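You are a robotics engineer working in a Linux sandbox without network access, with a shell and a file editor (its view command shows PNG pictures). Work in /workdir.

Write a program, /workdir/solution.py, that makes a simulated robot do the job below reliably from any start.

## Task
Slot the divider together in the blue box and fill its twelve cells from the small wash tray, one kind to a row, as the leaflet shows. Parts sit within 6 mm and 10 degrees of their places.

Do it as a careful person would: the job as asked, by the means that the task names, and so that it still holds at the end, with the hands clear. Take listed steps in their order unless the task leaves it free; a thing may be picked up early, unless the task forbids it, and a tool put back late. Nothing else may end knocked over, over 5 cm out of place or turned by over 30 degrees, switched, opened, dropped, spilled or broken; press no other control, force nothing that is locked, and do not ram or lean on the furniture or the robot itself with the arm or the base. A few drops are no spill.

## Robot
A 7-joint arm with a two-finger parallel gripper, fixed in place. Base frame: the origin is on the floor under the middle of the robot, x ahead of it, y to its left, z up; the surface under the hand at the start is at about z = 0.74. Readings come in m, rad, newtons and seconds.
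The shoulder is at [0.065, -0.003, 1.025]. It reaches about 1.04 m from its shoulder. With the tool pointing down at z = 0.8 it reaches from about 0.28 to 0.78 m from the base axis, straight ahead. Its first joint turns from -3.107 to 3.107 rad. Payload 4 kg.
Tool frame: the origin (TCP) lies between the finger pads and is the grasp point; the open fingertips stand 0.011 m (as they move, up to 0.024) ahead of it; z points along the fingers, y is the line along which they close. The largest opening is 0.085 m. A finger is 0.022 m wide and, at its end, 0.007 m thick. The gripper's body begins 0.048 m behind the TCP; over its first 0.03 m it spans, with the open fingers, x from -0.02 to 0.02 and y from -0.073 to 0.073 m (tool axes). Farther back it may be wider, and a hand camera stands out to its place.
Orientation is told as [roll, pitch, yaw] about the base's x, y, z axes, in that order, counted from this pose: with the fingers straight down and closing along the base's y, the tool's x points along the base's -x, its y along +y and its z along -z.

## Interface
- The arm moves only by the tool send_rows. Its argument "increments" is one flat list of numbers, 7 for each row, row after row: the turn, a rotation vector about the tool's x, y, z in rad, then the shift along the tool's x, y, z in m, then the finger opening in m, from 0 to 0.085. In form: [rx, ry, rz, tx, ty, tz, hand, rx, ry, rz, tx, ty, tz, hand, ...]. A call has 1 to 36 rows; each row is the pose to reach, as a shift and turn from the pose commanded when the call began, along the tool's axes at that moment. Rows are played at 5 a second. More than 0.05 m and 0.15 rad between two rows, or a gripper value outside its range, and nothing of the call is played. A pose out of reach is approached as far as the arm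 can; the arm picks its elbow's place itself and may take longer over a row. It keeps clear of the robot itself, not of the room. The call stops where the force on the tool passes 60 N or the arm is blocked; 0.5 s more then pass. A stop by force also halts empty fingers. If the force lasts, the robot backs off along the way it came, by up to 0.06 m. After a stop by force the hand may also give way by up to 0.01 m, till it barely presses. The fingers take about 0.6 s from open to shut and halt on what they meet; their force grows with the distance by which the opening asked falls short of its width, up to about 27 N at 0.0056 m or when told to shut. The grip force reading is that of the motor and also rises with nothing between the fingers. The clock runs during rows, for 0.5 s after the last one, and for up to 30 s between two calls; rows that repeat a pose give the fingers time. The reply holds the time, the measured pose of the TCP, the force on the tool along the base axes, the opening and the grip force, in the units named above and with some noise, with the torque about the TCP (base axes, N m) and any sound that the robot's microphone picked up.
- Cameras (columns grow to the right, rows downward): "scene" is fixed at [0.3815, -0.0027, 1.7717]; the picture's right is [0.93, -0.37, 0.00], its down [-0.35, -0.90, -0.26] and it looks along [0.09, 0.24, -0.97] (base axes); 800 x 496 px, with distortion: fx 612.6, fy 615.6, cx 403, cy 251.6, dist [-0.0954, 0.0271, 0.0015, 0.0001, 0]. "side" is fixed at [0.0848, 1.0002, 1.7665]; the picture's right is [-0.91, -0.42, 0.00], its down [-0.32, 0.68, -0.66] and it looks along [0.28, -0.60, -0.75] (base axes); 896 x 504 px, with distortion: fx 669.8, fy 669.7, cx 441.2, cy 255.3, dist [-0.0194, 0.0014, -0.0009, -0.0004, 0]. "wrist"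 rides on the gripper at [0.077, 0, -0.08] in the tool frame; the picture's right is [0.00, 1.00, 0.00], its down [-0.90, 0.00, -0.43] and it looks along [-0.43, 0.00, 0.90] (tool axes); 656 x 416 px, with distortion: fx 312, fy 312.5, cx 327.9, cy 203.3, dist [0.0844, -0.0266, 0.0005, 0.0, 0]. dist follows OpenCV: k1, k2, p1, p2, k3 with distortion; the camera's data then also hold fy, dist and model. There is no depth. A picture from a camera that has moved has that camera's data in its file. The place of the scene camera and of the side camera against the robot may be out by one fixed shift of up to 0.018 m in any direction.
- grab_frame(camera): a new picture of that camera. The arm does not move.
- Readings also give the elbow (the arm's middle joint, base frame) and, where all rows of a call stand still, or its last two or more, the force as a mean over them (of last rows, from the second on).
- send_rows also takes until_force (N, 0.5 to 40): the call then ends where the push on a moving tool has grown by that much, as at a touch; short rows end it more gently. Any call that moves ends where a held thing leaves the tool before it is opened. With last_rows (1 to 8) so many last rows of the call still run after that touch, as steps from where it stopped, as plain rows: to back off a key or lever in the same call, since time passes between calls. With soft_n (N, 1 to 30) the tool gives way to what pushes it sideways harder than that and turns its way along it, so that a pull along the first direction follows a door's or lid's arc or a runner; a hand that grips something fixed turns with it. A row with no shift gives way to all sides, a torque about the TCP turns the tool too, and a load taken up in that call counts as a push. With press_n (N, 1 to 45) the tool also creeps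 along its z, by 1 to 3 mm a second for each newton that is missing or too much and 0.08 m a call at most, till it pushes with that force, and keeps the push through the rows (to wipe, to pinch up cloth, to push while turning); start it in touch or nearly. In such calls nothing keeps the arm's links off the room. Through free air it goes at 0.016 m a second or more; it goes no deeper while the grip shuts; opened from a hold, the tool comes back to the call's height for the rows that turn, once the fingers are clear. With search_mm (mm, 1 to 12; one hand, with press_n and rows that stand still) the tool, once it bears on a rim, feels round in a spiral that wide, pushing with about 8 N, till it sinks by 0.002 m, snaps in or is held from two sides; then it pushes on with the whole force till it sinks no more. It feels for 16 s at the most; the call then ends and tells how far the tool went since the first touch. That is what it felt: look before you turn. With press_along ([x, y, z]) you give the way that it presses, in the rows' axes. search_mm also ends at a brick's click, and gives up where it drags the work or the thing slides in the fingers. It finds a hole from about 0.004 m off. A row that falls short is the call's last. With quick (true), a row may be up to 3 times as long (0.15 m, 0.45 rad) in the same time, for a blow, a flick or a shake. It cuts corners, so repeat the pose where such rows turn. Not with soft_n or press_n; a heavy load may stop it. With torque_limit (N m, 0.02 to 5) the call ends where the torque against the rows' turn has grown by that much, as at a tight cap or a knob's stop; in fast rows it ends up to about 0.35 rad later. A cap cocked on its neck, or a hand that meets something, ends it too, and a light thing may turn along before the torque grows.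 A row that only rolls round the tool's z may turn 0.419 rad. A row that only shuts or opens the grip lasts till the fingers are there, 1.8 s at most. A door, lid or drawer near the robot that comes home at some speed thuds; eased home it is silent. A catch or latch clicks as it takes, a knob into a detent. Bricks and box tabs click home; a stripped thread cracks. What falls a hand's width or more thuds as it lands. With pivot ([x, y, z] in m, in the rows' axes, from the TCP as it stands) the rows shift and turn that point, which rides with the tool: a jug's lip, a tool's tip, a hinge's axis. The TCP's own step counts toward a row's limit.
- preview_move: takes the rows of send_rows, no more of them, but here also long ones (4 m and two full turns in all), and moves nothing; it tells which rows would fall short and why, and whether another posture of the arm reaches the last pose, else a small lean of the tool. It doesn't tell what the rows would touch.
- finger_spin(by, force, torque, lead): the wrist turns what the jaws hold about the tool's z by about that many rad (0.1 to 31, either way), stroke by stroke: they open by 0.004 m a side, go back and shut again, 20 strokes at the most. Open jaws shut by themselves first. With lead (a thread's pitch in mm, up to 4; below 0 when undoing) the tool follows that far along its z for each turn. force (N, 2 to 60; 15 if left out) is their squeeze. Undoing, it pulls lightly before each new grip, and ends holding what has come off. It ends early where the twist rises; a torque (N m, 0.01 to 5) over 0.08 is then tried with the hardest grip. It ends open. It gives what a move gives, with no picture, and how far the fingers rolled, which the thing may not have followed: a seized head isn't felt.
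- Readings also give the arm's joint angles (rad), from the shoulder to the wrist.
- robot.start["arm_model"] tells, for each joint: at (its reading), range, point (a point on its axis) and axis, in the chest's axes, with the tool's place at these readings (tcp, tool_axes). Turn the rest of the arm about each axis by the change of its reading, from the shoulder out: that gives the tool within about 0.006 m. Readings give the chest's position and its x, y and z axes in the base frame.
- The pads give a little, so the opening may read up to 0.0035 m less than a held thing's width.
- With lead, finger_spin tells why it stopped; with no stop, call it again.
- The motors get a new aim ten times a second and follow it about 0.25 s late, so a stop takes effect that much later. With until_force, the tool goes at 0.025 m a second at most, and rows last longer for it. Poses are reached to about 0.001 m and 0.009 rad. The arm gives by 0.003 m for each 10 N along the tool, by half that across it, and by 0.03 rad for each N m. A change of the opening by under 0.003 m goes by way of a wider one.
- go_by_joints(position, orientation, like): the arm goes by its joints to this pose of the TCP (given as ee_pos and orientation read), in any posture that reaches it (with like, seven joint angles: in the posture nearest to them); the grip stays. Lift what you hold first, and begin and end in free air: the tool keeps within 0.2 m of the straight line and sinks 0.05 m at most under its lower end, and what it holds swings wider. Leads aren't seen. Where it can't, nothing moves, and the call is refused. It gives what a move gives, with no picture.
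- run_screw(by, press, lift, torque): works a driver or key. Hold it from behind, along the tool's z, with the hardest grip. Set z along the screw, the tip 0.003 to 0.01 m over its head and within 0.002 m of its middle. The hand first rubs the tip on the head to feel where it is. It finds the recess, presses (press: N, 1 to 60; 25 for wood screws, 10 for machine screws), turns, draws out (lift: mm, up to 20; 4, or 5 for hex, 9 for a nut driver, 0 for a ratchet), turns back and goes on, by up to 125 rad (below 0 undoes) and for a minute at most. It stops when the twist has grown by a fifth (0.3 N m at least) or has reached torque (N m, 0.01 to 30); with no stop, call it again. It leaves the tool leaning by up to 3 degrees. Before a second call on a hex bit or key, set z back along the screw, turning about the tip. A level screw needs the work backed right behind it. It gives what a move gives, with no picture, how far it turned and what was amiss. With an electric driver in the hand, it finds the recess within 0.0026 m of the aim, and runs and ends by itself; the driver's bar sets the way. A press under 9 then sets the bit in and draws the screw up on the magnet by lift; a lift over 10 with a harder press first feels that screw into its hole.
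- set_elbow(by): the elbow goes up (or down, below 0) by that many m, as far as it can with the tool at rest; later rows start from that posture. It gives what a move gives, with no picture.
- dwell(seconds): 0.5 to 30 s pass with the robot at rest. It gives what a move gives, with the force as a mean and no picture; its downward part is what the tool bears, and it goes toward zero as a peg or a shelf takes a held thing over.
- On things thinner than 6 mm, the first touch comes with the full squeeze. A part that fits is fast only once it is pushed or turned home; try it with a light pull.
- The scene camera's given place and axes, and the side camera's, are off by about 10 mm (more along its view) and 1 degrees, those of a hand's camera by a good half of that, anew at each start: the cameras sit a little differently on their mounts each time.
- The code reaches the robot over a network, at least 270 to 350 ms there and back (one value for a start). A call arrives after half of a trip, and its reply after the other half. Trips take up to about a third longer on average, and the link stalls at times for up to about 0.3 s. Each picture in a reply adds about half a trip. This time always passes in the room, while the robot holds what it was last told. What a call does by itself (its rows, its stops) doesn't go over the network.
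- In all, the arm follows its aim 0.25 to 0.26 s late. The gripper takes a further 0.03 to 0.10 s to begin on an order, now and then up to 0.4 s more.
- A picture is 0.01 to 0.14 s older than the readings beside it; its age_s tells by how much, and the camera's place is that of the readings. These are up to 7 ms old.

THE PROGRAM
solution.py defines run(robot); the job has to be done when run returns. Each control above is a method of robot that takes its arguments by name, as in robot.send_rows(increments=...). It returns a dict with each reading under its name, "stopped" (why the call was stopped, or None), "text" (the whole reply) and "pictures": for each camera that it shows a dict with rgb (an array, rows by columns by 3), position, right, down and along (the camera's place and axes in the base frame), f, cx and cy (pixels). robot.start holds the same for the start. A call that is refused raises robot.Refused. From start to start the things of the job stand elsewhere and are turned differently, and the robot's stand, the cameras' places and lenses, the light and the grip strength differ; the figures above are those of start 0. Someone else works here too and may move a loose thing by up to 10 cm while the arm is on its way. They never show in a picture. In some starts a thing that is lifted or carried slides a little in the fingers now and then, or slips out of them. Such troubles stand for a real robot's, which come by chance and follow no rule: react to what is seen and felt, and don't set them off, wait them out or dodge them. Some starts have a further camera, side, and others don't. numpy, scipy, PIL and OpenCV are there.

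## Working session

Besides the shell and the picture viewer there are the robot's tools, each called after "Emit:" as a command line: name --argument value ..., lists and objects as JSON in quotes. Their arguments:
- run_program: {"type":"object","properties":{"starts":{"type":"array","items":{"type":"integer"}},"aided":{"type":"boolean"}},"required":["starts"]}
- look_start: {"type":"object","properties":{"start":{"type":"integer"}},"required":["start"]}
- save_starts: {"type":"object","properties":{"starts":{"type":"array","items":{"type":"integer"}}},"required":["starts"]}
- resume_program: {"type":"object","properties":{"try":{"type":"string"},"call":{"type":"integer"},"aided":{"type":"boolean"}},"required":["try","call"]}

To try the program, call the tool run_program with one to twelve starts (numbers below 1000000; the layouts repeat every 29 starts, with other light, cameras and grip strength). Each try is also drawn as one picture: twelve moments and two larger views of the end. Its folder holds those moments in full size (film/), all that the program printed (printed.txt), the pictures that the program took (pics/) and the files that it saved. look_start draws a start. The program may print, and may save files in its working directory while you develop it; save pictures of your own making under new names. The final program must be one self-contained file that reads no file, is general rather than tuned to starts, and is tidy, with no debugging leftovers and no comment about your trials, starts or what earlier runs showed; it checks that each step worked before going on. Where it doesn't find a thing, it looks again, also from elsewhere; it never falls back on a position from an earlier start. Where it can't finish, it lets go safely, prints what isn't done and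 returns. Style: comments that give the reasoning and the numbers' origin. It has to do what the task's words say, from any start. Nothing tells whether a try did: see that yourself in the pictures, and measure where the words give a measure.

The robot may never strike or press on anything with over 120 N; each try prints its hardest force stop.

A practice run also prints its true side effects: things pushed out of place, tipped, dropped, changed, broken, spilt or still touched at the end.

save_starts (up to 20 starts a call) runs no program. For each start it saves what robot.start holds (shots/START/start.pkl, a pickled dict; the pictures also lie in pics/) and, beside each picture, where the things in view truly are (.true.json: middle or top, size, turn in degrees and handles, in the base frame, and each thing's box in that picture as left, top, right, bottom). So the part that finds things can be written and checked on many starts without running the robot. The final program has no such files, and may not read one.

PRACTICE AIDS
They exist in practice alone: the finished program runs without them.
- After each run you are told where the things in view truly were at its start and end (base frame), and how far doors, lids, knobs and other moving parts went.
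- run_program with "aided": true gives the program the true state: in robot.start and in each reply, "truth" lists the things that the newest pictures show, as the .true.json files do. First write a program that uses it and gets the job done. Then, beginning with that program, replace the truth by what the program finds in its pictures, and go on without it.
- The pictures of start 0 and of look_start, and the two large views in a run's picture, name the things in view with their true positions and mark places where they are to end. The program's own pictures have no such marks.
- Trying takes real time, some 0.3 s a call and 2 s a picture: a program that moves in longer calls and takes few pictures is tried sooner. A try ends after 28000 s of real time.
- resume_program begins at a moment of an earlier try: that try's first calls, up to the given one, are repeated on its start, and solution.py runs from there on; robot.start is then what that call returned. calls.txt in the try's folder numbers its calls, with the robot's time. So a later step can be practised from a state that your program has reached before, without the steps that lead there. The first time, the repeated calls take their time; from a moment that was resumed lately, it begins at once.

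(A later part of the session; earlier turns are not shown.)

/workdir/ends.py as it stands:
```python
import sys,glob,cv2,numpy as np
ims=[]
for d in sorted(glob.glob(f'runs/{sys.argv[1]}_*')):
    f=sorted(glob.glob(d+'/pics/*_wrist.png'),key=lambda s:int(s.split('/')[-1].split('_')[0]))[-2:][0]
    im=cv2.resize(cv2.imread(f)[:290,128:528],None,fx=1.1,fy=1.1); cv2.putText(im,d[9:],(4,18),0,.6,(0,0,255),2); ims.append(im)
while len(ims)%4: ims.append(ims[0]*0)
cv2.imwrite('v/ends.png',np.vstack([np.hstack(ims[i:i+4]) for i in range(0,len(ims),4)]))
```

Emit:
run_program --starts '[6003,6011,6012,6013,6014,6015,6016,6017,6018,6019,6020]'

```text
start 6003: the program ran to its end; ended at 1371 s after 636 calls; force stops 0; side effects: none; picture: runs/052_start6003/film.png
truly, at the start (base frame, m): blue divider box middle [0.471, 0.244, 0.763], turned -40.0 degrees; long divider strip middle [0.379, 0.502, 0.771], turned -63.0 degrees; long divider strip middle [0.346, 0.484, 0.771], turned -63.0 degrees; short divider strip middle [0.312, 0.467, 0.771], turned -63.0 degrees; short divider strip middle [0.278, 0.45, 0.771], turned -63.0 degrees; short divider strip middle [0.244, 0.432, 0.771], turned -63.0 degrees; brass hose tail middle [0.609, 0.318, 0.77], turned 135.0 degrees; brass hose tail middle [0.465, 0.061, 0.77], turned -98.0 degrees; brass hose tail middle [0.866, 0.233, 0.77], turned 135.0 degrees; brass hose tail middle [0.512, 0.021, 0.77], turned 107.0 degrees; red capped nipple middle [0.583, -0.057, 0.769], turned 97.0 degrees; red capped nipple middle [0.426, 0.126, 0.769], turned -97.0 degrees; red capped nipple middle [0.299, 0.254, 0.769], turned 78.0 degrees; red capped nipple middle [0.736, 0.137, 0.775], turned 146.0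 degrees; green collared coupling middle [0.771, 0.005, 0.768], turned -80.0 degrees; green collared coupling middle [0.547, 0.332, 0.768], turned 98.0 degrees
truly, at the end (base frame, m): blue divider box middle [0.47, 0.245, 0.763], turned -41.0 degrees; long divider strip middle [0.483, 0.261, 0.765], turned 139.0 degrees; long divider strip middle [0.456, 0.229, 0.765], turned 139.0 degrees; short divider strip middle [0.501, 0.217, 0.765], turned -131.0 degrees; short divider strip middle [0.47, 0.245, 0.765], turned -131.0 degrees; short divider strip middle [0.438, 0.273, 0.765], turned -131.0 degrees; brass hose tail middle [0.544, 0.234, 0.776], turned 138.0 degrees; brass hose tail middle [0.481, 0.291, 0.776], turned -45.0 degrees; brass hose tail middle [0.45, 0.317, 0.776], turned 20.0 degrees; brass hose tail middle [0.513, 0.263, 0.776], turned 139.0 degrees; red capped nipple middle [0.419, 0.286, 0.775], turned 78.0 degrees; red capped nipple middle [0.485, 0.231, 0.775], turned -101.0 degrees; red capped nipple middle [0.453, 0.259, 0.775], turned 79.0 degrees; red capped nipple middle [0.517, 0.203, 0.775], turned 139.0 degrees; green collared coupling middle [0.395, 0.253, 0.774], turned -162.0 degrees; green collared coupling middle [0.458, 0.2, 0.774], turned 139.0 degrees
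a hose tail slipped from the fingers; looking again
no hose tail can be taken; looking again
no hose tail can be taken; looking again
The divider and all twelve fittings were seen in their places.

start 6011: the program ran to its end; ended at 1241 s after 604 calls; force stops 0; side effects: none; picture: runs/052_start6011/film.png
truly, at the start (base frame, m): blue divider box middle [0.556, 0.373, 0.763], turned -44.0 degrees; long divider strip middle [0.342, 0.559, 0.771], turned -38.0 degrees; long divider strip middle [0.319, 0.529, 0.771], turned -38.0 degrees; short divider strip middle [0.295, 0.499, 0.771], turned -38.0 degrees; short divider strip middle [0.272, 0.469, 0.771], turned -38.0 degrees; short divider strip middle [0.248, 0.439, 0.771], turned -38.0 degrees; brass hose tail middle [0.718, 0.092, 0.77], turned -162.0 degrees; brass hose tail middle [0.375, 0.26, 0.77], turned -179.0 degrees; brass hose tail middle [0.554, 0.061, 0.77], turned -7.0 degrees; brass hose tail middle [0.837, 0.217, 0.77], turned 96.0 degrees; red capped nipple middle [0.446, 0.164, 0.769], turned -137.0 degrees; red capped nipple middle [0.79, 0.104, 0.769], turned -142.0 degrees; red capped nipple middle [0.473, 0.463, 0.769], turned 140.0 degrees; red capped nipple middle [0.796, 0.273, 0.769], turned -113.0 degrees; green collared coupling middle [0.464, 0.243, 0.754], turned 54.0 degrees; green collared coupling middle [0.647, 0.014, 0.768], turned -18.0 degrees
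truly, at the end (base frame, m): blue divider box middle [0.554, 0.373, 0.763], turned -44.0 degrees; long divider strip middle [0.568, 0.388, 0.765], turned 136.0 degrees; long divider strip middle [0.539, 0.358, 0.765], turned 136.0 degrees; short divider strip middle [0.523, 0.403, 0.765], turned -134.0 degrees; short divider strip middle [0.583, 0.344, 0.765], turned -134.0 degrees; short divider strip middle [0.553, 0.374, 0.765], turned -134.0 degrees; brass hose tail middle [0.628, 0.36, 0.776], turned -165.0 degrees; brass hose tail middle [0.598, 0.39, 0.776], turned 136.0 degrees; brass hose tail middle [0.568, 0.418, 0.776], turned 17.0 degrees; brass hose tail middle [0.536, 0.447, 0.776], turned 136.0 degrees; red capped nipple middle [0.537, 0.388, 0.775], turned -104.0 degrees; red capped nipple middle [0.511, 0.414, 0.775], turned -165.0 degrees; red capped nipple middle [0.567, 0.358, 0.775], turned 77.0 degrees; red capped nipple middle [0.599, 0.33, 0.775], turned -163.0 degrees; green collared coupling middle [0.57, 0.299, 0.774], turned -169.0 degrees; green collared coupling middle [0.48, 0.386, 0.774], turned -103.0 degrees
a short strip slipped from the fingers; looking again
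a hose tail slipped from the fingers; looking again
the fingers missed a red nipple; looking again
The divider and all twelve fittings were seen in their places.

start 6012: the program ran to its end; ended at 804 s after 419 calls; force stops 0; side effects: none; picture: runs/052_start6012/film.png
truly, at the start (base frame, m): blue divider box middle [0.509, 0.128, 0.763], turned 179.0 degrees; long divider strip middle [0.519, 0.343, 0.771], turned -102.0 degrees; long divider strip middle [0.482, 0.35, 0.771], turned -102.0 degrees; short divider strip middle [0.445, 0.358, 0.771], turned -102.0 degrees; short divider strip middle [0.408, 0.366, 0.771], turned -102.0 degrees; short divider strip middle [0.37, 0.374, 0.771], turned -102.0 degrees; brass hose tail middle [0.448, -0.281, 0.77], turned -55.0 degrees; brass hose tail middle [0.468, -0.017, 0.77], turned -157.0 degrees; brass hose tail middle [0.677, -0.241, 0.77], turned 131.0 degrees; brass hose tail middle [0.364, 0.146, 0.77], turned 174.0 degrees; red capped nipple middle [0.407, 0.004, 0.769], turned 95.0 degrees; red capped nipple middle [0.581, -0.244, 0.769], turned 0.0 degrees; red capped nipple middle [0.382, 0.226, 0.769], turned -85.0 degrees; red capped nipple middle [0.56, -0.184, 0.775], turned 102.0 degrees; green collared coupling middle [0.336, 0.006, 0.768], turned 112.0 degrees; green collared coupling middle [0.349, -0.277, 0.768], turned 13.0 degrees
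truly, at the end (base frame, m): blue divider box middle [0.505, 0.128, 0.763], turned 178.0 degrees; long divider strip middle [0.506, 0.149, 0.765], turned 178.0 degrees; long divider strip middle [0.505, 0.107, 0.765], turned 178.0 degrees; short divider strip middle [0.547, 0.127, 0.765], turned -92.0 degrees; short divider strip middle [0.505, 0.128, 0.765], turned -92.0 degrees; short divider strip middle [0.463, 0.13, 0.765], turned -91.0 degrees; brass hose tail middle [0.442, 0.173, 0.776], turned 177.0 degrees; brass hose tail middle [0.527, 0.17, 0.776], turned -61.0 degrees; brass hose tail middle [0.568, 0.169, 0.776], turned 179.0 degrees; brass hose tail middle [0.484, 0.171, 0.776], turned -122.0 degrees; red capped nipple middle [0.527, 0.126, 0.775], turned 119.0 degrees; red capped nipple middle [0.441, 0.128, 0.775], turned -3.0 degrees; red capped nipple middle [0.483, 0.128, 0.775], turned -121.0 degrees; red capped nipple middle [0.567, 0.127, 0.775], turned 119.0 degrees; green collared coupling middle [0.442, 0.089, 0.774], turned 177.0 degrees; green collared coupling middle [0.526, 0.086, 0.774], turned -1.0 degrees
The divider and all twelve fittings were seen in their places.

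start 6013: the program ran to its end; ended at 822 s after 431 calls; force stops 0; side effects: none; picture: runs/052_start6013/film.png
truly, at the start (base frame, m): blue divider box middle [0.512, 0.429, 0.763], turned -45.0 degrees; long divider strip middle [0.401, 0.579, 0.771], turned -67.0 degrees; long divider strip middle [0.366, 0.565, 0.771], turned -67.0 degrees; short divider strip middle [0.331, 0.55, 0.771], turned -67.0 degrees; short divider strip middle [0.296, 0.535, 0.771], turned -67.0 degrees; short divider strip middle [0.26, 0.521, 0.771], turned -67.0 degrees; brass hose tail middle [0.697, 0.231, 0.776], turned 161.0 degrees; brass hose tail middle [0.884, 0.211, 0.77], turned 118.0 degrees; brass hose tail middle [0.404, 0.273, 0.77], turned 105.0 degrees; brass hose tail middle [0.758, 0.085, 0.77], turned -9.0 degrees; red capped nipple middle [0.809, 0.327, 0.769], turned -54.0 degrees; red capped nipple middle [0.898, 0.278, 0.769], turned -114.0 degrees; red capped nipple middle [0.455, 0.319, 0.769], turned 122.0 degrees; red capped nipple middle [0.774, 0.231, 0.775], turned 147.0 degrees; green collared coupling middle [0.593, 0.308, 0.768], turned 34.0 degrees; green collared coupling middle [0.593, 0.064, 0.768], turned -40.0 degrees
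truly, at the end (base frame, m): blue divider box middle [0.51, 0.429, 0.763], turned -45.0 degrees; long divider strip middle [0.525, 0.444, 0.765], turned 135.0 degrees; long divider strip middle [0.495, 0.415, 0.765], turned 135.0 degrees; short divider strip middle [0.54, 0.4, 0.765], turned -135.0 degrees; short divider strip middle [0.48, 0.459, 0.765], turned -135.0 degrees; short divider strip middle [0.51, 0.43, 0.765], turned -135.0 degrees; brass hose tail middle [0.526, 0.473, 0.776], turned -165.0 degrees; brass hose tail middle [0.584, 0.414, 0.776], turned -164.0 degrees; brass hose tail middle [0.555, 0.443, 0.776], turned 135.0 degrees; brass hose tail middle [0.496, 0.503, 0.776], turned 15.0 degrees; red capped nipple middle [0.465, 0.474, 0.775], turned 15.0 degrees; red capped nipple middle [0.527, 0.415, 0.775], turned 11.0 degrees; red capped nipple middle [0.496, 0.442, 0.775], turned 135.0 degrees; red capped nipple middle [0.555, 0.387, 0.775], turned 135.0 degrees; green collared coupling middle [0.525, 0.356, 0.774], turned 135.0 degrees; green collared coupling middle [0.495, 0.384, 0.774], turned 15.0 degrees
The divider and all twelve fittings were seen in their places.

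start 6014: the program ran to its end; ended at 889 s after 464 calls; force stops 0; side effects: none; picture: runs/052_start6014/film.png
truly, at the start (base frame, m): blue divider box middle [0.382, 0.438, 0.763], turned -43.0 degrees; long divider strip middle [0.177, 0.643, 0.771], turned -18.0 degrees; long divider strip middle [0.165, 0.607, 0.771], turned -18.0 degrees; short divider strip middle [0.153, 0.571, 0.771], turned -18.0 degrees; short divider strip middle [0.141, 0.535, 0.771], turned -18.0 degrees; short divider strip middle [0.129, 0.499, 0.771], turned -18.0 degrees; brass hose tail middle [0.185, 0.339, 0.77], turned 103.0 degrees; brass hose tail middle [0.331, 0.173, 0.77], turned 79.0 degrees; brass hose tail middle [0.369, 0.303, 0.77], turned -32.0 degrees; brass hose tail middle [0.258, 0.406, 0.77], turned -87.0 degrees; red capped nipple middle [0.297, 0.352, 0.769], turned 25.0 degrees; red capped nipple middle [0.552, 0.077, 0.769], turned -31.0 degrees; red capped nipple middle [0.667, 0.332, 0.769], turned 15.0 degrees; red capped nipple middle [0.579, 0.136, 0.769], turned -52.0 degrees; green collared coupling middle [0.679, 0.214, 0.768], turned -76.0 degrees; green collared coupling middle [0.318, 0.275, 0.768], turned 60.0 degrees
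truly, at the end (base frame, m): blue divider box middle [0.382, 0.436, 0.763], turned -43.0 degrees; long divider strip middle [0.396, 0.451, 0.765], turned -43.0 degrees; long divider strip middle [0.367, 0.42, 0.765], turned -43.0 degrees; short divider strip middle [0.35, 0.464, 0.765], turned -134.0 degrees; short divider strip middle [0.382, 0.435, 0.765], turned -134.0 degrees; short divider strip middle [0.412, 0.407, 0.765], turned -133.0 degrees; brass hose tail middle [0.426, 0.452, 0.776], turned 77.0 degrees; brass hose tail middle [0.395, 0.48, 0.776], turned 77.0 degrees; brass hose tail middle [0.363, 0.509, 0.776], turned -43.0 degrees; brass hose tail middle [0.458, 0.423, 0.776], turned -104.0 degrees; red capped nipple middle [0.397, 0.42, 0.775], turned 17.0 degrees; red capped nipple middle [0.364, 0.45, 0.775], turned -163.0 degrees; red capped nipple middle [0.427, 0.393, 0.775], turned -43.0 degrees; red capped nipple middle [0.333, 0.479, 0.775], turned -164.0 degrees; green collared coupling middle [0.396, 0.362, 0.774], turned -164.0 degrees; green collared coupling middle [0.367, 0.391, 0.774], turned 76.0 degrees
The divider and all twelve fittings were seen in their places.

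start 6015: the program ran to its end; ended at 989 s after 488 calls; force stops 0; side effects: none; picture: runs/052_start6015/film.png
truly, at the start (base frame, m): blue divider box middle [0.566, 0.414, 0.763], turned -40.0 degrees; long divider strip middle [0.369, 0.555, 0.771], turned -68.0 degrees; long divider strip middle [0.334, 0.541, 0.771], turned -68.0 degrees; short divider strip middle [0.298, 0.527, 0.771], turned -68.0 degrees; short divider strip middle [0.263, 0.513, 0.771], turned -68.0 degrees; short divider strip middle [0.228, 0.498, 0.771], turned -68.0 degrees; brass hose tail middle [0.438, 0.355, 0.77], turned 124.0 degrees; brass hose tail middle [0.758, 0.07, 0.77], turned -153.0 degrees; brass hose tail middle [0.607, 0.071, 0.77], turned -53.0 degrees; brass hose tail middle [0.573, 0.113, 0.77], turned 40.0 degrees; red capped nipple middle [0.784, 0.347, 0.769], turned 35.0 degrees; red capped nipple middle [0.832, 0.131, 0.769], turned -37.0 degrees; red capped nipple middle [0.528, 0.295, 0.769], turned -148.0 degrees; red capped nipple middle [0.869, 0.192, 0.769], turned -124.0 degrees; green collared coupling middle [0.697, 0.154, 0.774], turned -176.0 degrees; green collared coupling middle [0.697, 0.307, 0.774], turned 160.0 degrees
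truly, at the end (base frame, m): blue divider box middle [0.568, 0.417, 0.763], turned -40.0 degrees; long divider strip middle [0.581, 0.433, 0.765], turned 140.0 degrees; long divider strip middle [0.554, 0.401, 0.765], turned 140.0 degrees; short divider strip middle [0.599, 0.39, 0.765], turned -130.0 degrees; short divider strip middle [0.567, 0.417, 0.765], turned -130.0 degrees; short divider strip middle [0.535, 0.444, 0.765], turned -130.0 degrees; brass hose tail middle [0.579, 0.462, 0.776], turned 145.0 degrees; brass hose tail middle [0.547, 0.491, 0.776], turned 19.0 degrees; brass hose tail middle [0.643, 0.408, 0.776], turned -41.0 degrees; brass hose tail middle [0.61, 0.435, 0.776], turned 74.0 degrees; red capped nipple middle [0.551, 0.43, 0.775], turned 80.0 degrees; red capped nipple middle [0.521, 0.457, 0.775], turned -40.0 degrees; red capped nipple middle [0.583, 0.401, 0.775], turned -160.0 degrees; red capped nipple middle [0.617, 0.376, 0.775], turned -160.0 degrees; green collared coupling middle [0.525, 0.399, 0.774], turned -166.0 degrees; green collared coupling middle [0.589, 0.345, 0.774], turned 141.0 degrees
the fingers missed a red nipple; looking again
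a green coupling slipped from the fingers; looking again
The divider and all twelve fittings were seen in their places.

start 6016: the program ran to its end; ended at 840 s after 415 calls; force stops 0; side effects: none; picture: runs/052_start6016/film.png
truly, at the start (base frame, m): blue divider box middle [0.594, 0.431, 0.763], turned -46.0 degrees; long divider strip middle [0.408, 0.582, 0.771], turned -58.0 degrees; long divider strip middle [0.375, 0.562, 0.771], turned -58.0 degrees; short divider strip middle [0.343, 0.542, 0.771], turned -58.0 degrees; short divider strip middle [0.311, 0.522, 0.771], turned -58.0 degrees; short divider strip middle [0.279, 0.502, 0.771], turned -58.0 degrees; brass hose tail middle [0.542, 0.323, 0.77], turned 132.0 degrees; brass hose tail middle [0.507, 0.361, 0.77], turned -38.0 degrees; brass hose tail middle [0.694, 0.153, 0.776], turned 169.0 degrees; brass hose tail middle [0.426, 0.364, 0.77], turned -82.0 degrees; red capped nipple middle [0.798, 0.121, 0.769], turned -34.0 degrees; red capped nipple middle [0.906, 0.343, 0.769], turned 1.0 degrees; red capped nipple middle [0.529, 0.252, 0.769], turned -10.0 degrees; red capped nipple middle [0.735, 0.068, 0.769], turned 79.0 degrees; green collared coupling middle [0.482, 0.291, 0.768], turned -12.0 degrees; green collared coupling middle [0.637, 0.098, 0.768], turned -91.0 degrees
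truly, at the end (base frame, m): blue divider box middle [0.592, 0.429, 0.763], turned -46.0 degrees; long divider strip middle [0.607, 0.444, 0.765], turned 134.0 degrees; long divider strip middle [0.577, 0.414, 0.765], turned 134.0 degrees; short divider strip middle [0.621, 0.399, 0.765], turned -136.0 degrees; short divider strip middle [0.592, 0.429, 0.765], turned -136.0 degrees; short divider strip middle [0.563, 0.459, 0.765], turned -136.0 degrees; brass hose tail middle [0.666, 0.412, 0.776], turned 133.0 degrees; brass hose tail middle [0.609, 0.473, 0.776], turned -46.0 degrees; brass hose tail middle [0.579, 0.503, 0.776], turned -107.0 degrees; brass hose tail middle [0.637, 0.443, 0.776], turned -107.0 degrees; red capped nipple middle [0.609, 0.413, 0.775], turned -46.0 degrees; red capped nipple middle [0.635, 0.385, 0.775], turned 75.0 degrees; red capped nipple middle [0.577, 0.444, 0.775], turned 13.0 degrees; red capped nipple middle [0.548, 0.476, 0.775], turned -107.0 degrees; green collared coupling middle [0.548, 0.415, 0.774], turned 13.0 degrees; green collared coupling middle [0.518, 0.446, 0.774], turned -46.0 degrees
The divider and all twelve fittings were seen in their places.

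start 6017: the program ran to its end; ended at 885 s after 459 calls; force stops 0; side effects: none; picture: runs/052_start6017/film.png
truly, at the start (base frame, m): blue divider box middle [0.548, 0.353, 0.763], turned -41.0 degrees; long divider strip middle [0.369, 0.509, 0.771], turned -47.0 degrees; long divider strip middle [0.341, 0.483, 0.771], turned -47.0 degrees; short divider strip middle [0.313, 0.457, 0.771], turned -47.0 degrees; short divider strip middle [0.285, 0.432, 0.771], turned -47.0 degrees; short divider strip middle [0.257, 0.406, 0.771], turned -47.0 degrees; brass hose tail middle [0.407, 0.293, 0.77], turned -93.0 degrees; brass hose tail middle [0.525, 0.155, 0.77], turned 94.0 degrees; brass hose tail middle [0.908, 0.137, 0.77], turned 23.0 degrees; brass hose tail middle [0.437, 0.178, 0.77], turned 113.0 degrees; red capped nipple middle [0.734, -0.007, 0.769], turned 90.0 degrees; red capped nipple middle [0.508, 0.233, 0.769], turned 95.0 degrees; red capped nipple middle [0.659, 0.198, 0.775], turned 146.0 degrees; red capped nipple middle [0.469, 0.12, 0.769], turned 40.0 degrees; green collared coupling middle [0.598, 0.233, 0.768], turned -42.0 degrees; green collared coupling middle [0.553, 0.047, 0.768], turned -100.0 degrees
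truly, at the end (base frame, m): blue divider box middle [0.543, 0.354, 0.763], turned -41.0 degrees; long divider strip middle [0.556, 0.37, 0.765], turned 138.0 degrees; long divider strip middle [0.528, 0.338, 0.765], turned 138.0 degrees; short divider strip middle [0.574, 0.326, 0.765], turned -131.0 degrees; short divider strip middle [0.542, 0.354, 0.765], turned -131.0 degrees; short divider strip middle [0.511, 0.382, 0.765], turned -132.0 degrees; brass hose tail middle [0.554, 0.4, 0.776], turned -102.0 degrees; brass hose tail middle [0.585, 0.372, 0.776], turned 138.0 degrees; brass hose tail middle [0.522, 0.427, 0.776], turned 19.0 degrees; brass hose tail middle [0.617, 0.344, 0.776], turned 138.0 degrees; red capped nipple middle [0.496, 0.394, 0.775], turned 79.0 degrees; red capped nipple middle [0.558, 0.339, 0.775], turned 79.0 degrees; red capped nipple middle [0.588, 0.312, 0.775], turned 139.0 degrees; red capped nipple middle [0.526, 0.367, 0.775], turned 78.0 degrees; green collared coupling middle [0.468, 0.365, 0.774], turned 19.0 degrees; green collared coupling middle [0.5, 0.337, 0.774], turned -42.0 degrees
a short strip is not where it was; looking again
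The divider and all twelve fittings were seen in their places.

start 6018: the program ran to its end; ended at 841 s after 427 calls; force stops 0; side effects: none; picture: runs/052_start6018/film.png
truly, at the start (base frame, m): blue divider box middle [0.454, 0.352, 0.763], turned 30.0 degrees; long divider strip middle [0.301, 0.501, 0.771], turned -48.0 degrees; long divider strip middle [0.273, 0.475, 0.771], turned -48.0 degrees; short divider strip middle [0.245, 0.45, 0.771], turned -48.0 degrees; short divider strip middle [0.217, 0.424, 0.771], turned -48.0 degrees; short divider strip middle [0.189, 0.398, 0.771], turned -48.0 degrees; brass hose tail middle [0.356, 0.196, 0.77], turned -156.0 degrees; brass hose tail middle [0.608, -0.05, 0.77], turned -80.0 degrees; brass hose tail middle [0.665, 0.122, 0.776], turned 141.0 degrees; brass hose tail middle [0.433, 0.117, 0.77], turned -95.0 degrees; red capped nipple middle [0.843, 0.155, 0.769], turned 36.0 degrees; red capped nipple middle [0.506, 0.201, 0.769], turned -136.0 degrees; red capped nipple middle [0.341, 0.268, 0.769], turned -40.0 degrees; red capped nipple middle [0.74, 0.064, 0.769], turned 167.0 degrees; green collared coupling middle [0.627, 0.083, 0.774], turned -176.0 degrees; green collared coupling middle [0.495, 0.053, 0.768], turned -101.0 degrees
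truly, at the end (base frame, m): blue divider box middle [0.454, 0.351, 0.763], turned 30.0 degrees; long divider strip middle [0.444, 0.369, 0.765], turned -150.0 degrees; long divider strip middle [0.465, 0.333, 0.765], turned -150.0 degrees; short divider strip middle [0.49, 0.372, 0.765], turned -60.0 degrees; short divider strip middle [0.454, 0.351, 0.765], turned -60.0 degrees; short divider strip middle [0.418, 0.33, 0.765], turned -60.0 degrees; brass hose tail middle [0.415, 0.376, 0.776], turned -90.0 degrees; brass hose tail middle [0.378, 0.357, 0.776], turned 151.0 degrees; brass hose tail middle [0.488, 0.417, 0.776], turned 150.0 degrees; brass hose tail middle [0.45, 0.398, 0.776], turned -84.0 degrees; red capped nipple middle [0.509, 0.384, 0.775], turned -151.0 degrees; red capped nipple middle [0.473, 0.36, 0.775], turned -92.0 degrees; red capped nipple middle [0.435, 0.34, 0.775], turned -30.0 degrees; red capped nipple middle [0.399, 0.322, 0.775], turned 29.0 degrees; green collared coupling middle [0.495, 0.326, 0.774], turned -151.0 degrees; green collared coupling middle [0.422, 0.283, 0.774], turned -30.0 degrees
The divider and all twelve fittings were seen in their places.

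start 6019: the program ran to its end; ended at 926 s after 480 calls; force stops 0; side effects: none; picture: runs/052_start6019/film.png
truly, at the start (base frame, m): blue divider box middle [0.488, 0.473, 0.763], turned 138.0 degrees; long divider strip middle [0.368, 0.627, 0.771], turned -63.0 degrees; long divider strip middle [0.335, 0.609, 0.771], turned -63.0 degrees; short divider strip middle [0.301, 0.592, 0.771], turned -63.0 degrees; short divider strip middle [0.267, 0.574, 0.771], turned -63.0 degrees; short divider strip middle [0.233, 0.557, 0.771], turned -63.0 degrees; brass hose tail middle [0.819, 0.234, 0.77], turned 73.0 degrees; brass hose tail middle [0.512, 0.307, 0.77], turned -16.0 degrees; brass hose tail middle [0.7, 0.228, 0.776], turned 141.0 degrees; brass hose tail middle [0.347, 0.431, 0.77], turned 112.0 degrees; red capped nipple middle [0.877, 0.306, 0.769], turned -72.0 degrees; red capped nipple middle [0.75, 0.164, 0.769], turned -151.0 degrees; red capped nipple middle [0.549, 0.347, 0.769], turned 53.0 degrees; red capped nipple middle [0.73, 0.101, 0.769], turned -48.0 degrees; green collared coupling middle [0.525, 0.136, 0.768], turned -26.0 degrees; green collared coupling middle [0.662, 0.062, 0.768], turned -96.0 degrees
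truly, at the end (base frame, m): blue divider box middle [0.486, 0.469, 0.763], turned 138.0 degrees; long divider strip middle [0.501, 0.485, 0.765], turned -42.0 degrees; long divider strip middle [0.472, 0.454, 0.765], turned 137.0 degrees; short divider strip middle [0.455, 0.498, 0.765], turned -133.0 degrees; short divider strip middle [0.517, 0.441, 0.765], turned -133.0 degrees; short divider strip middle [0.486, 0.47, 0.765], turned -132.0 degrees; brass hose tail middle [0.562, 0.457, 0.776], turned 77.0 degrees; brass hose tail middle [0.499, 0.515, 0.776], turned 19.0 degrees; brass hose tail middle [0.467, 0.542, 0.776], turned -162.0 degrees; brass hose tail middle [0.531, 0.485, 0.776], turned 78.0 degrees; red capped nipple middle [0.534, 0.427, 0.775], turned -102.0 degrees; red capped nipple middle [0.503, 0.453, 0.775], turned -164.0 degrees; red capped nipple middle [0.47, 0.481, 0.775], turned 77.0 degrees; red capped nipple middle [0.441, 0.511, 0.775], turned -43.0 degrees; green collared coupling middle [0.473, 0.424, 0.774], turned 16.0 degrees; green collared coupling middle [0.411, 0.482, 0.774], turned -103.0 degrees
the fingers missed a red nipple; looking again
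The divider and all twelve fittings were seen in their places.

start 6020: the program ran to its end; ended at 859 s after 433 calls; force stops 0; side effects: none; picture: runs/052_start6020/film.png
truly, at the start (base frame, m): blue divider box middle [0.539, 0.425, 0.763], turned -45.0 degrees; long divider strip middle [0.391, 0.543, 0.771], turned -63.0 degrees; long divider strip middle [0.357, 0.526, 0.771], turned -63.0 degrees; short divider strip middle [0.324, 0.509, 0.771], turned -63.0 degrees; short divider strip middle [0.29, 0.492, 0.771], turned -63.0 degrees; short divider strip middle [0.256, 0.474, 0.771], turned -63.0 degrees; brass hose tail middle [0.865, 0.264, 0.77], turned 180.0 degrees; brass hose tail middle [0.746, 0.089, 0.77], turned 97.0 degrees; brass hose tail middle [0.487, 0.266, 0.77], turned 139.0 degrees; brass hose tail middle [0.583, 0.192, 0.776], turned 164.0 degrees; red capped nipple middle [0.628, 0.055, 0.769], turned 109.0 degrees; red capped nipple middle [0.572, 0.285, 0.769], turned 28.0 degrees; red capped nipple middle [0.659, 0.269, 0.775], turned 146.0 degrees; red capped nipple middle [0.794, 0.331, 0.769], turned -39.0 degrees; green collared coupling middle [0.7, 0.004, 0.768], turned -106.0 degrees; green collared coupling middle [0.541, 0.133, 0.768], turned -65.0 degrees
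truly, at the end (base frame, m): blue divider box middle [0.539, 0.425, 0.763], turned -45.0 degrees; long divider strip middle [0.553, 0.44, 0.765], turned 135.0 degrees; long divider strip middle [0.523, 0.41, 0.765], turned 135.0 degrees; short divider strip middle [0.567, 0.395, 0.765], turned -135.0 degrees; short divider strip middle [0.539, 0.425, 0.765], turned -135.0 degrees; short divider strip middle [0.509, 0.455, 0.765], turned -135.0 degrees; brass hose tail middle [0.612, 0.409, 0.776], turned 135.0 degrees; brass hose tail middle [0.524, 0.499, 0.776], turned 135.0 degrees; brass hose tail middle [0.582, 0.441, 0.776], turned 134.0 degrees; brass hose tail middle [0.552, 0.47, 0.776], turned -166.0 degrees; red capped nipple middle [0.523, 0.442, 0.775], turned 135.0 degrees; red capped nipple middle [0.553, 0.41, 0.775], turned -46.0 degrees; red capped nipple middle [0.583, 0.38, 0.775], turned 135.0 degrees; red capped nipple middle [0.496, 0.469, 0.775], turned 14.0 degrees; green collared coupling middle [0.551, 0.351, 0.774], turned 72.0 degrees; green collared coupling middle [0.495, 0.411, 0.774], turned -45.0 degrees
The divider and all twelve fittings were seen in their places.
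```

```bash
cd /workdir && cp solution.py old/solution_052.py && python ends.py 052; cat t79.py; sed -i 's/runs\/0[0-9][0-9]_\*/runs\/052_*/' t79.py; ./py t79.py
```

```text
from t78 import *
def fixof(d):
    F=sorted(glob.glob(f'{d}/pics/*_wrist.png'))
    j=Job.__new__(Job); j.done=set(); j.box=None; j.fix=np.zeros(6); j.parts=[]
    V=[HandView(pic(f),np.zeros(6),MOUNT,0.01) for f in F[1:14]]
    any(map(j.note_box,reversed(V[:10]))); j.set_camera_right(V); j.done=set(PLACES); return j,F
def measure(j,F,w):
    V=[HandView(pic(f),j.fix,MOUNT,w) for f in F]; j.screen(V,j.box)
    j.box=refine(j.box,V,freedom(.005,0,.05),(12,6,3)); out=[]
    for place in PLACES:
        if place[0] in PROFILES:
            g=seat(j.box,place); j.screen(V,place); p=sharpen(g,V,freedom(0.002,0,0.02),(6,4,3))
            out.append([np.linalg.norm(p.middle-g.middle)*1e3,wrap(p.yaw-g.yaw,np.pi/3)/DEG,agreement(p,V)])
    return np.array(out),agreement(j.box,V)
def one(d):
    j,F=fixof(d); m,a=measure(j,F[-3:],0.01 if '4035' in d else .035)
    s=f'{d} box fit {a:.2f}  worst mm {m[:,0].max():.1f}  worst deg {abs(m[:,1]).max():.1f} | greens mm {m[8:,0].max():.1f} deg {abs(m[8:,1]).max():.1f} least fit {m[:,2].min():.2f}'
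    return s
if __name__=='__main__':
    with Pool(2) as p:
        for r in p.imap(one,sorted(glob.glob('runs/039_*'))): print(r)
runs/052_start6003 box fit 0.96  worst mm 3.1  worst deg 3.8 | greens mm 1.7 deg 2.3 least fit 0.73
runs/052_start6011 box fit 0.97  worst mm 3.9  worst deg 4.5 | greens mm 0.8 deg 4.5 least fit 0.73
runs/052_start6012 box fit 0.98  worst mm 2.1  worst deg 5.2 | greens mm 1.5 deg 5.2 least fit 0.68
runs/052_start6013 box fit 0.97  worst mm 2.9  worst deg 3.9 | greens mm 1.3 deg 0.2 least fit 0.67
runs/052_start6014 box fit 0.97  worst mm 2.2  worst deg 1.8 | greens mm 2.0 deg 1.8 least fit 0.69
runs/052_start6015 box fit 0.97  worst mm 2.0  worst deg 5.8 | greens mm 0.8 deg 5.8 least fit 0.65
runs/052_start6016 box fit 0.96  worst mm 2.4  worst deg 1.7 | greens mm 1.4 deg 1.7 least fit 0.72
runs/052_start6017 box fit 0.91  worst mm 1.9  worst deg 2.0 | greens mm 1.3 deg 2.0 least fit 0.70
runs/052_start6018 box fit 0.98  worst mm 2.7  worst deg 6.9 | greens mm 1.9 deg 2.3 least fit 0.67
runs/052_start6019 box fit 0.97  worst mm 2.7  worst deg 2.6 | greens mm 1.3 deg 0.9 least fit 0.75
runs/052_start6020 box fit 0.97  worst mm 2.6  worst deg 2.3 | greens mm 2.6 deg 2.3 least fit 0.66
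```

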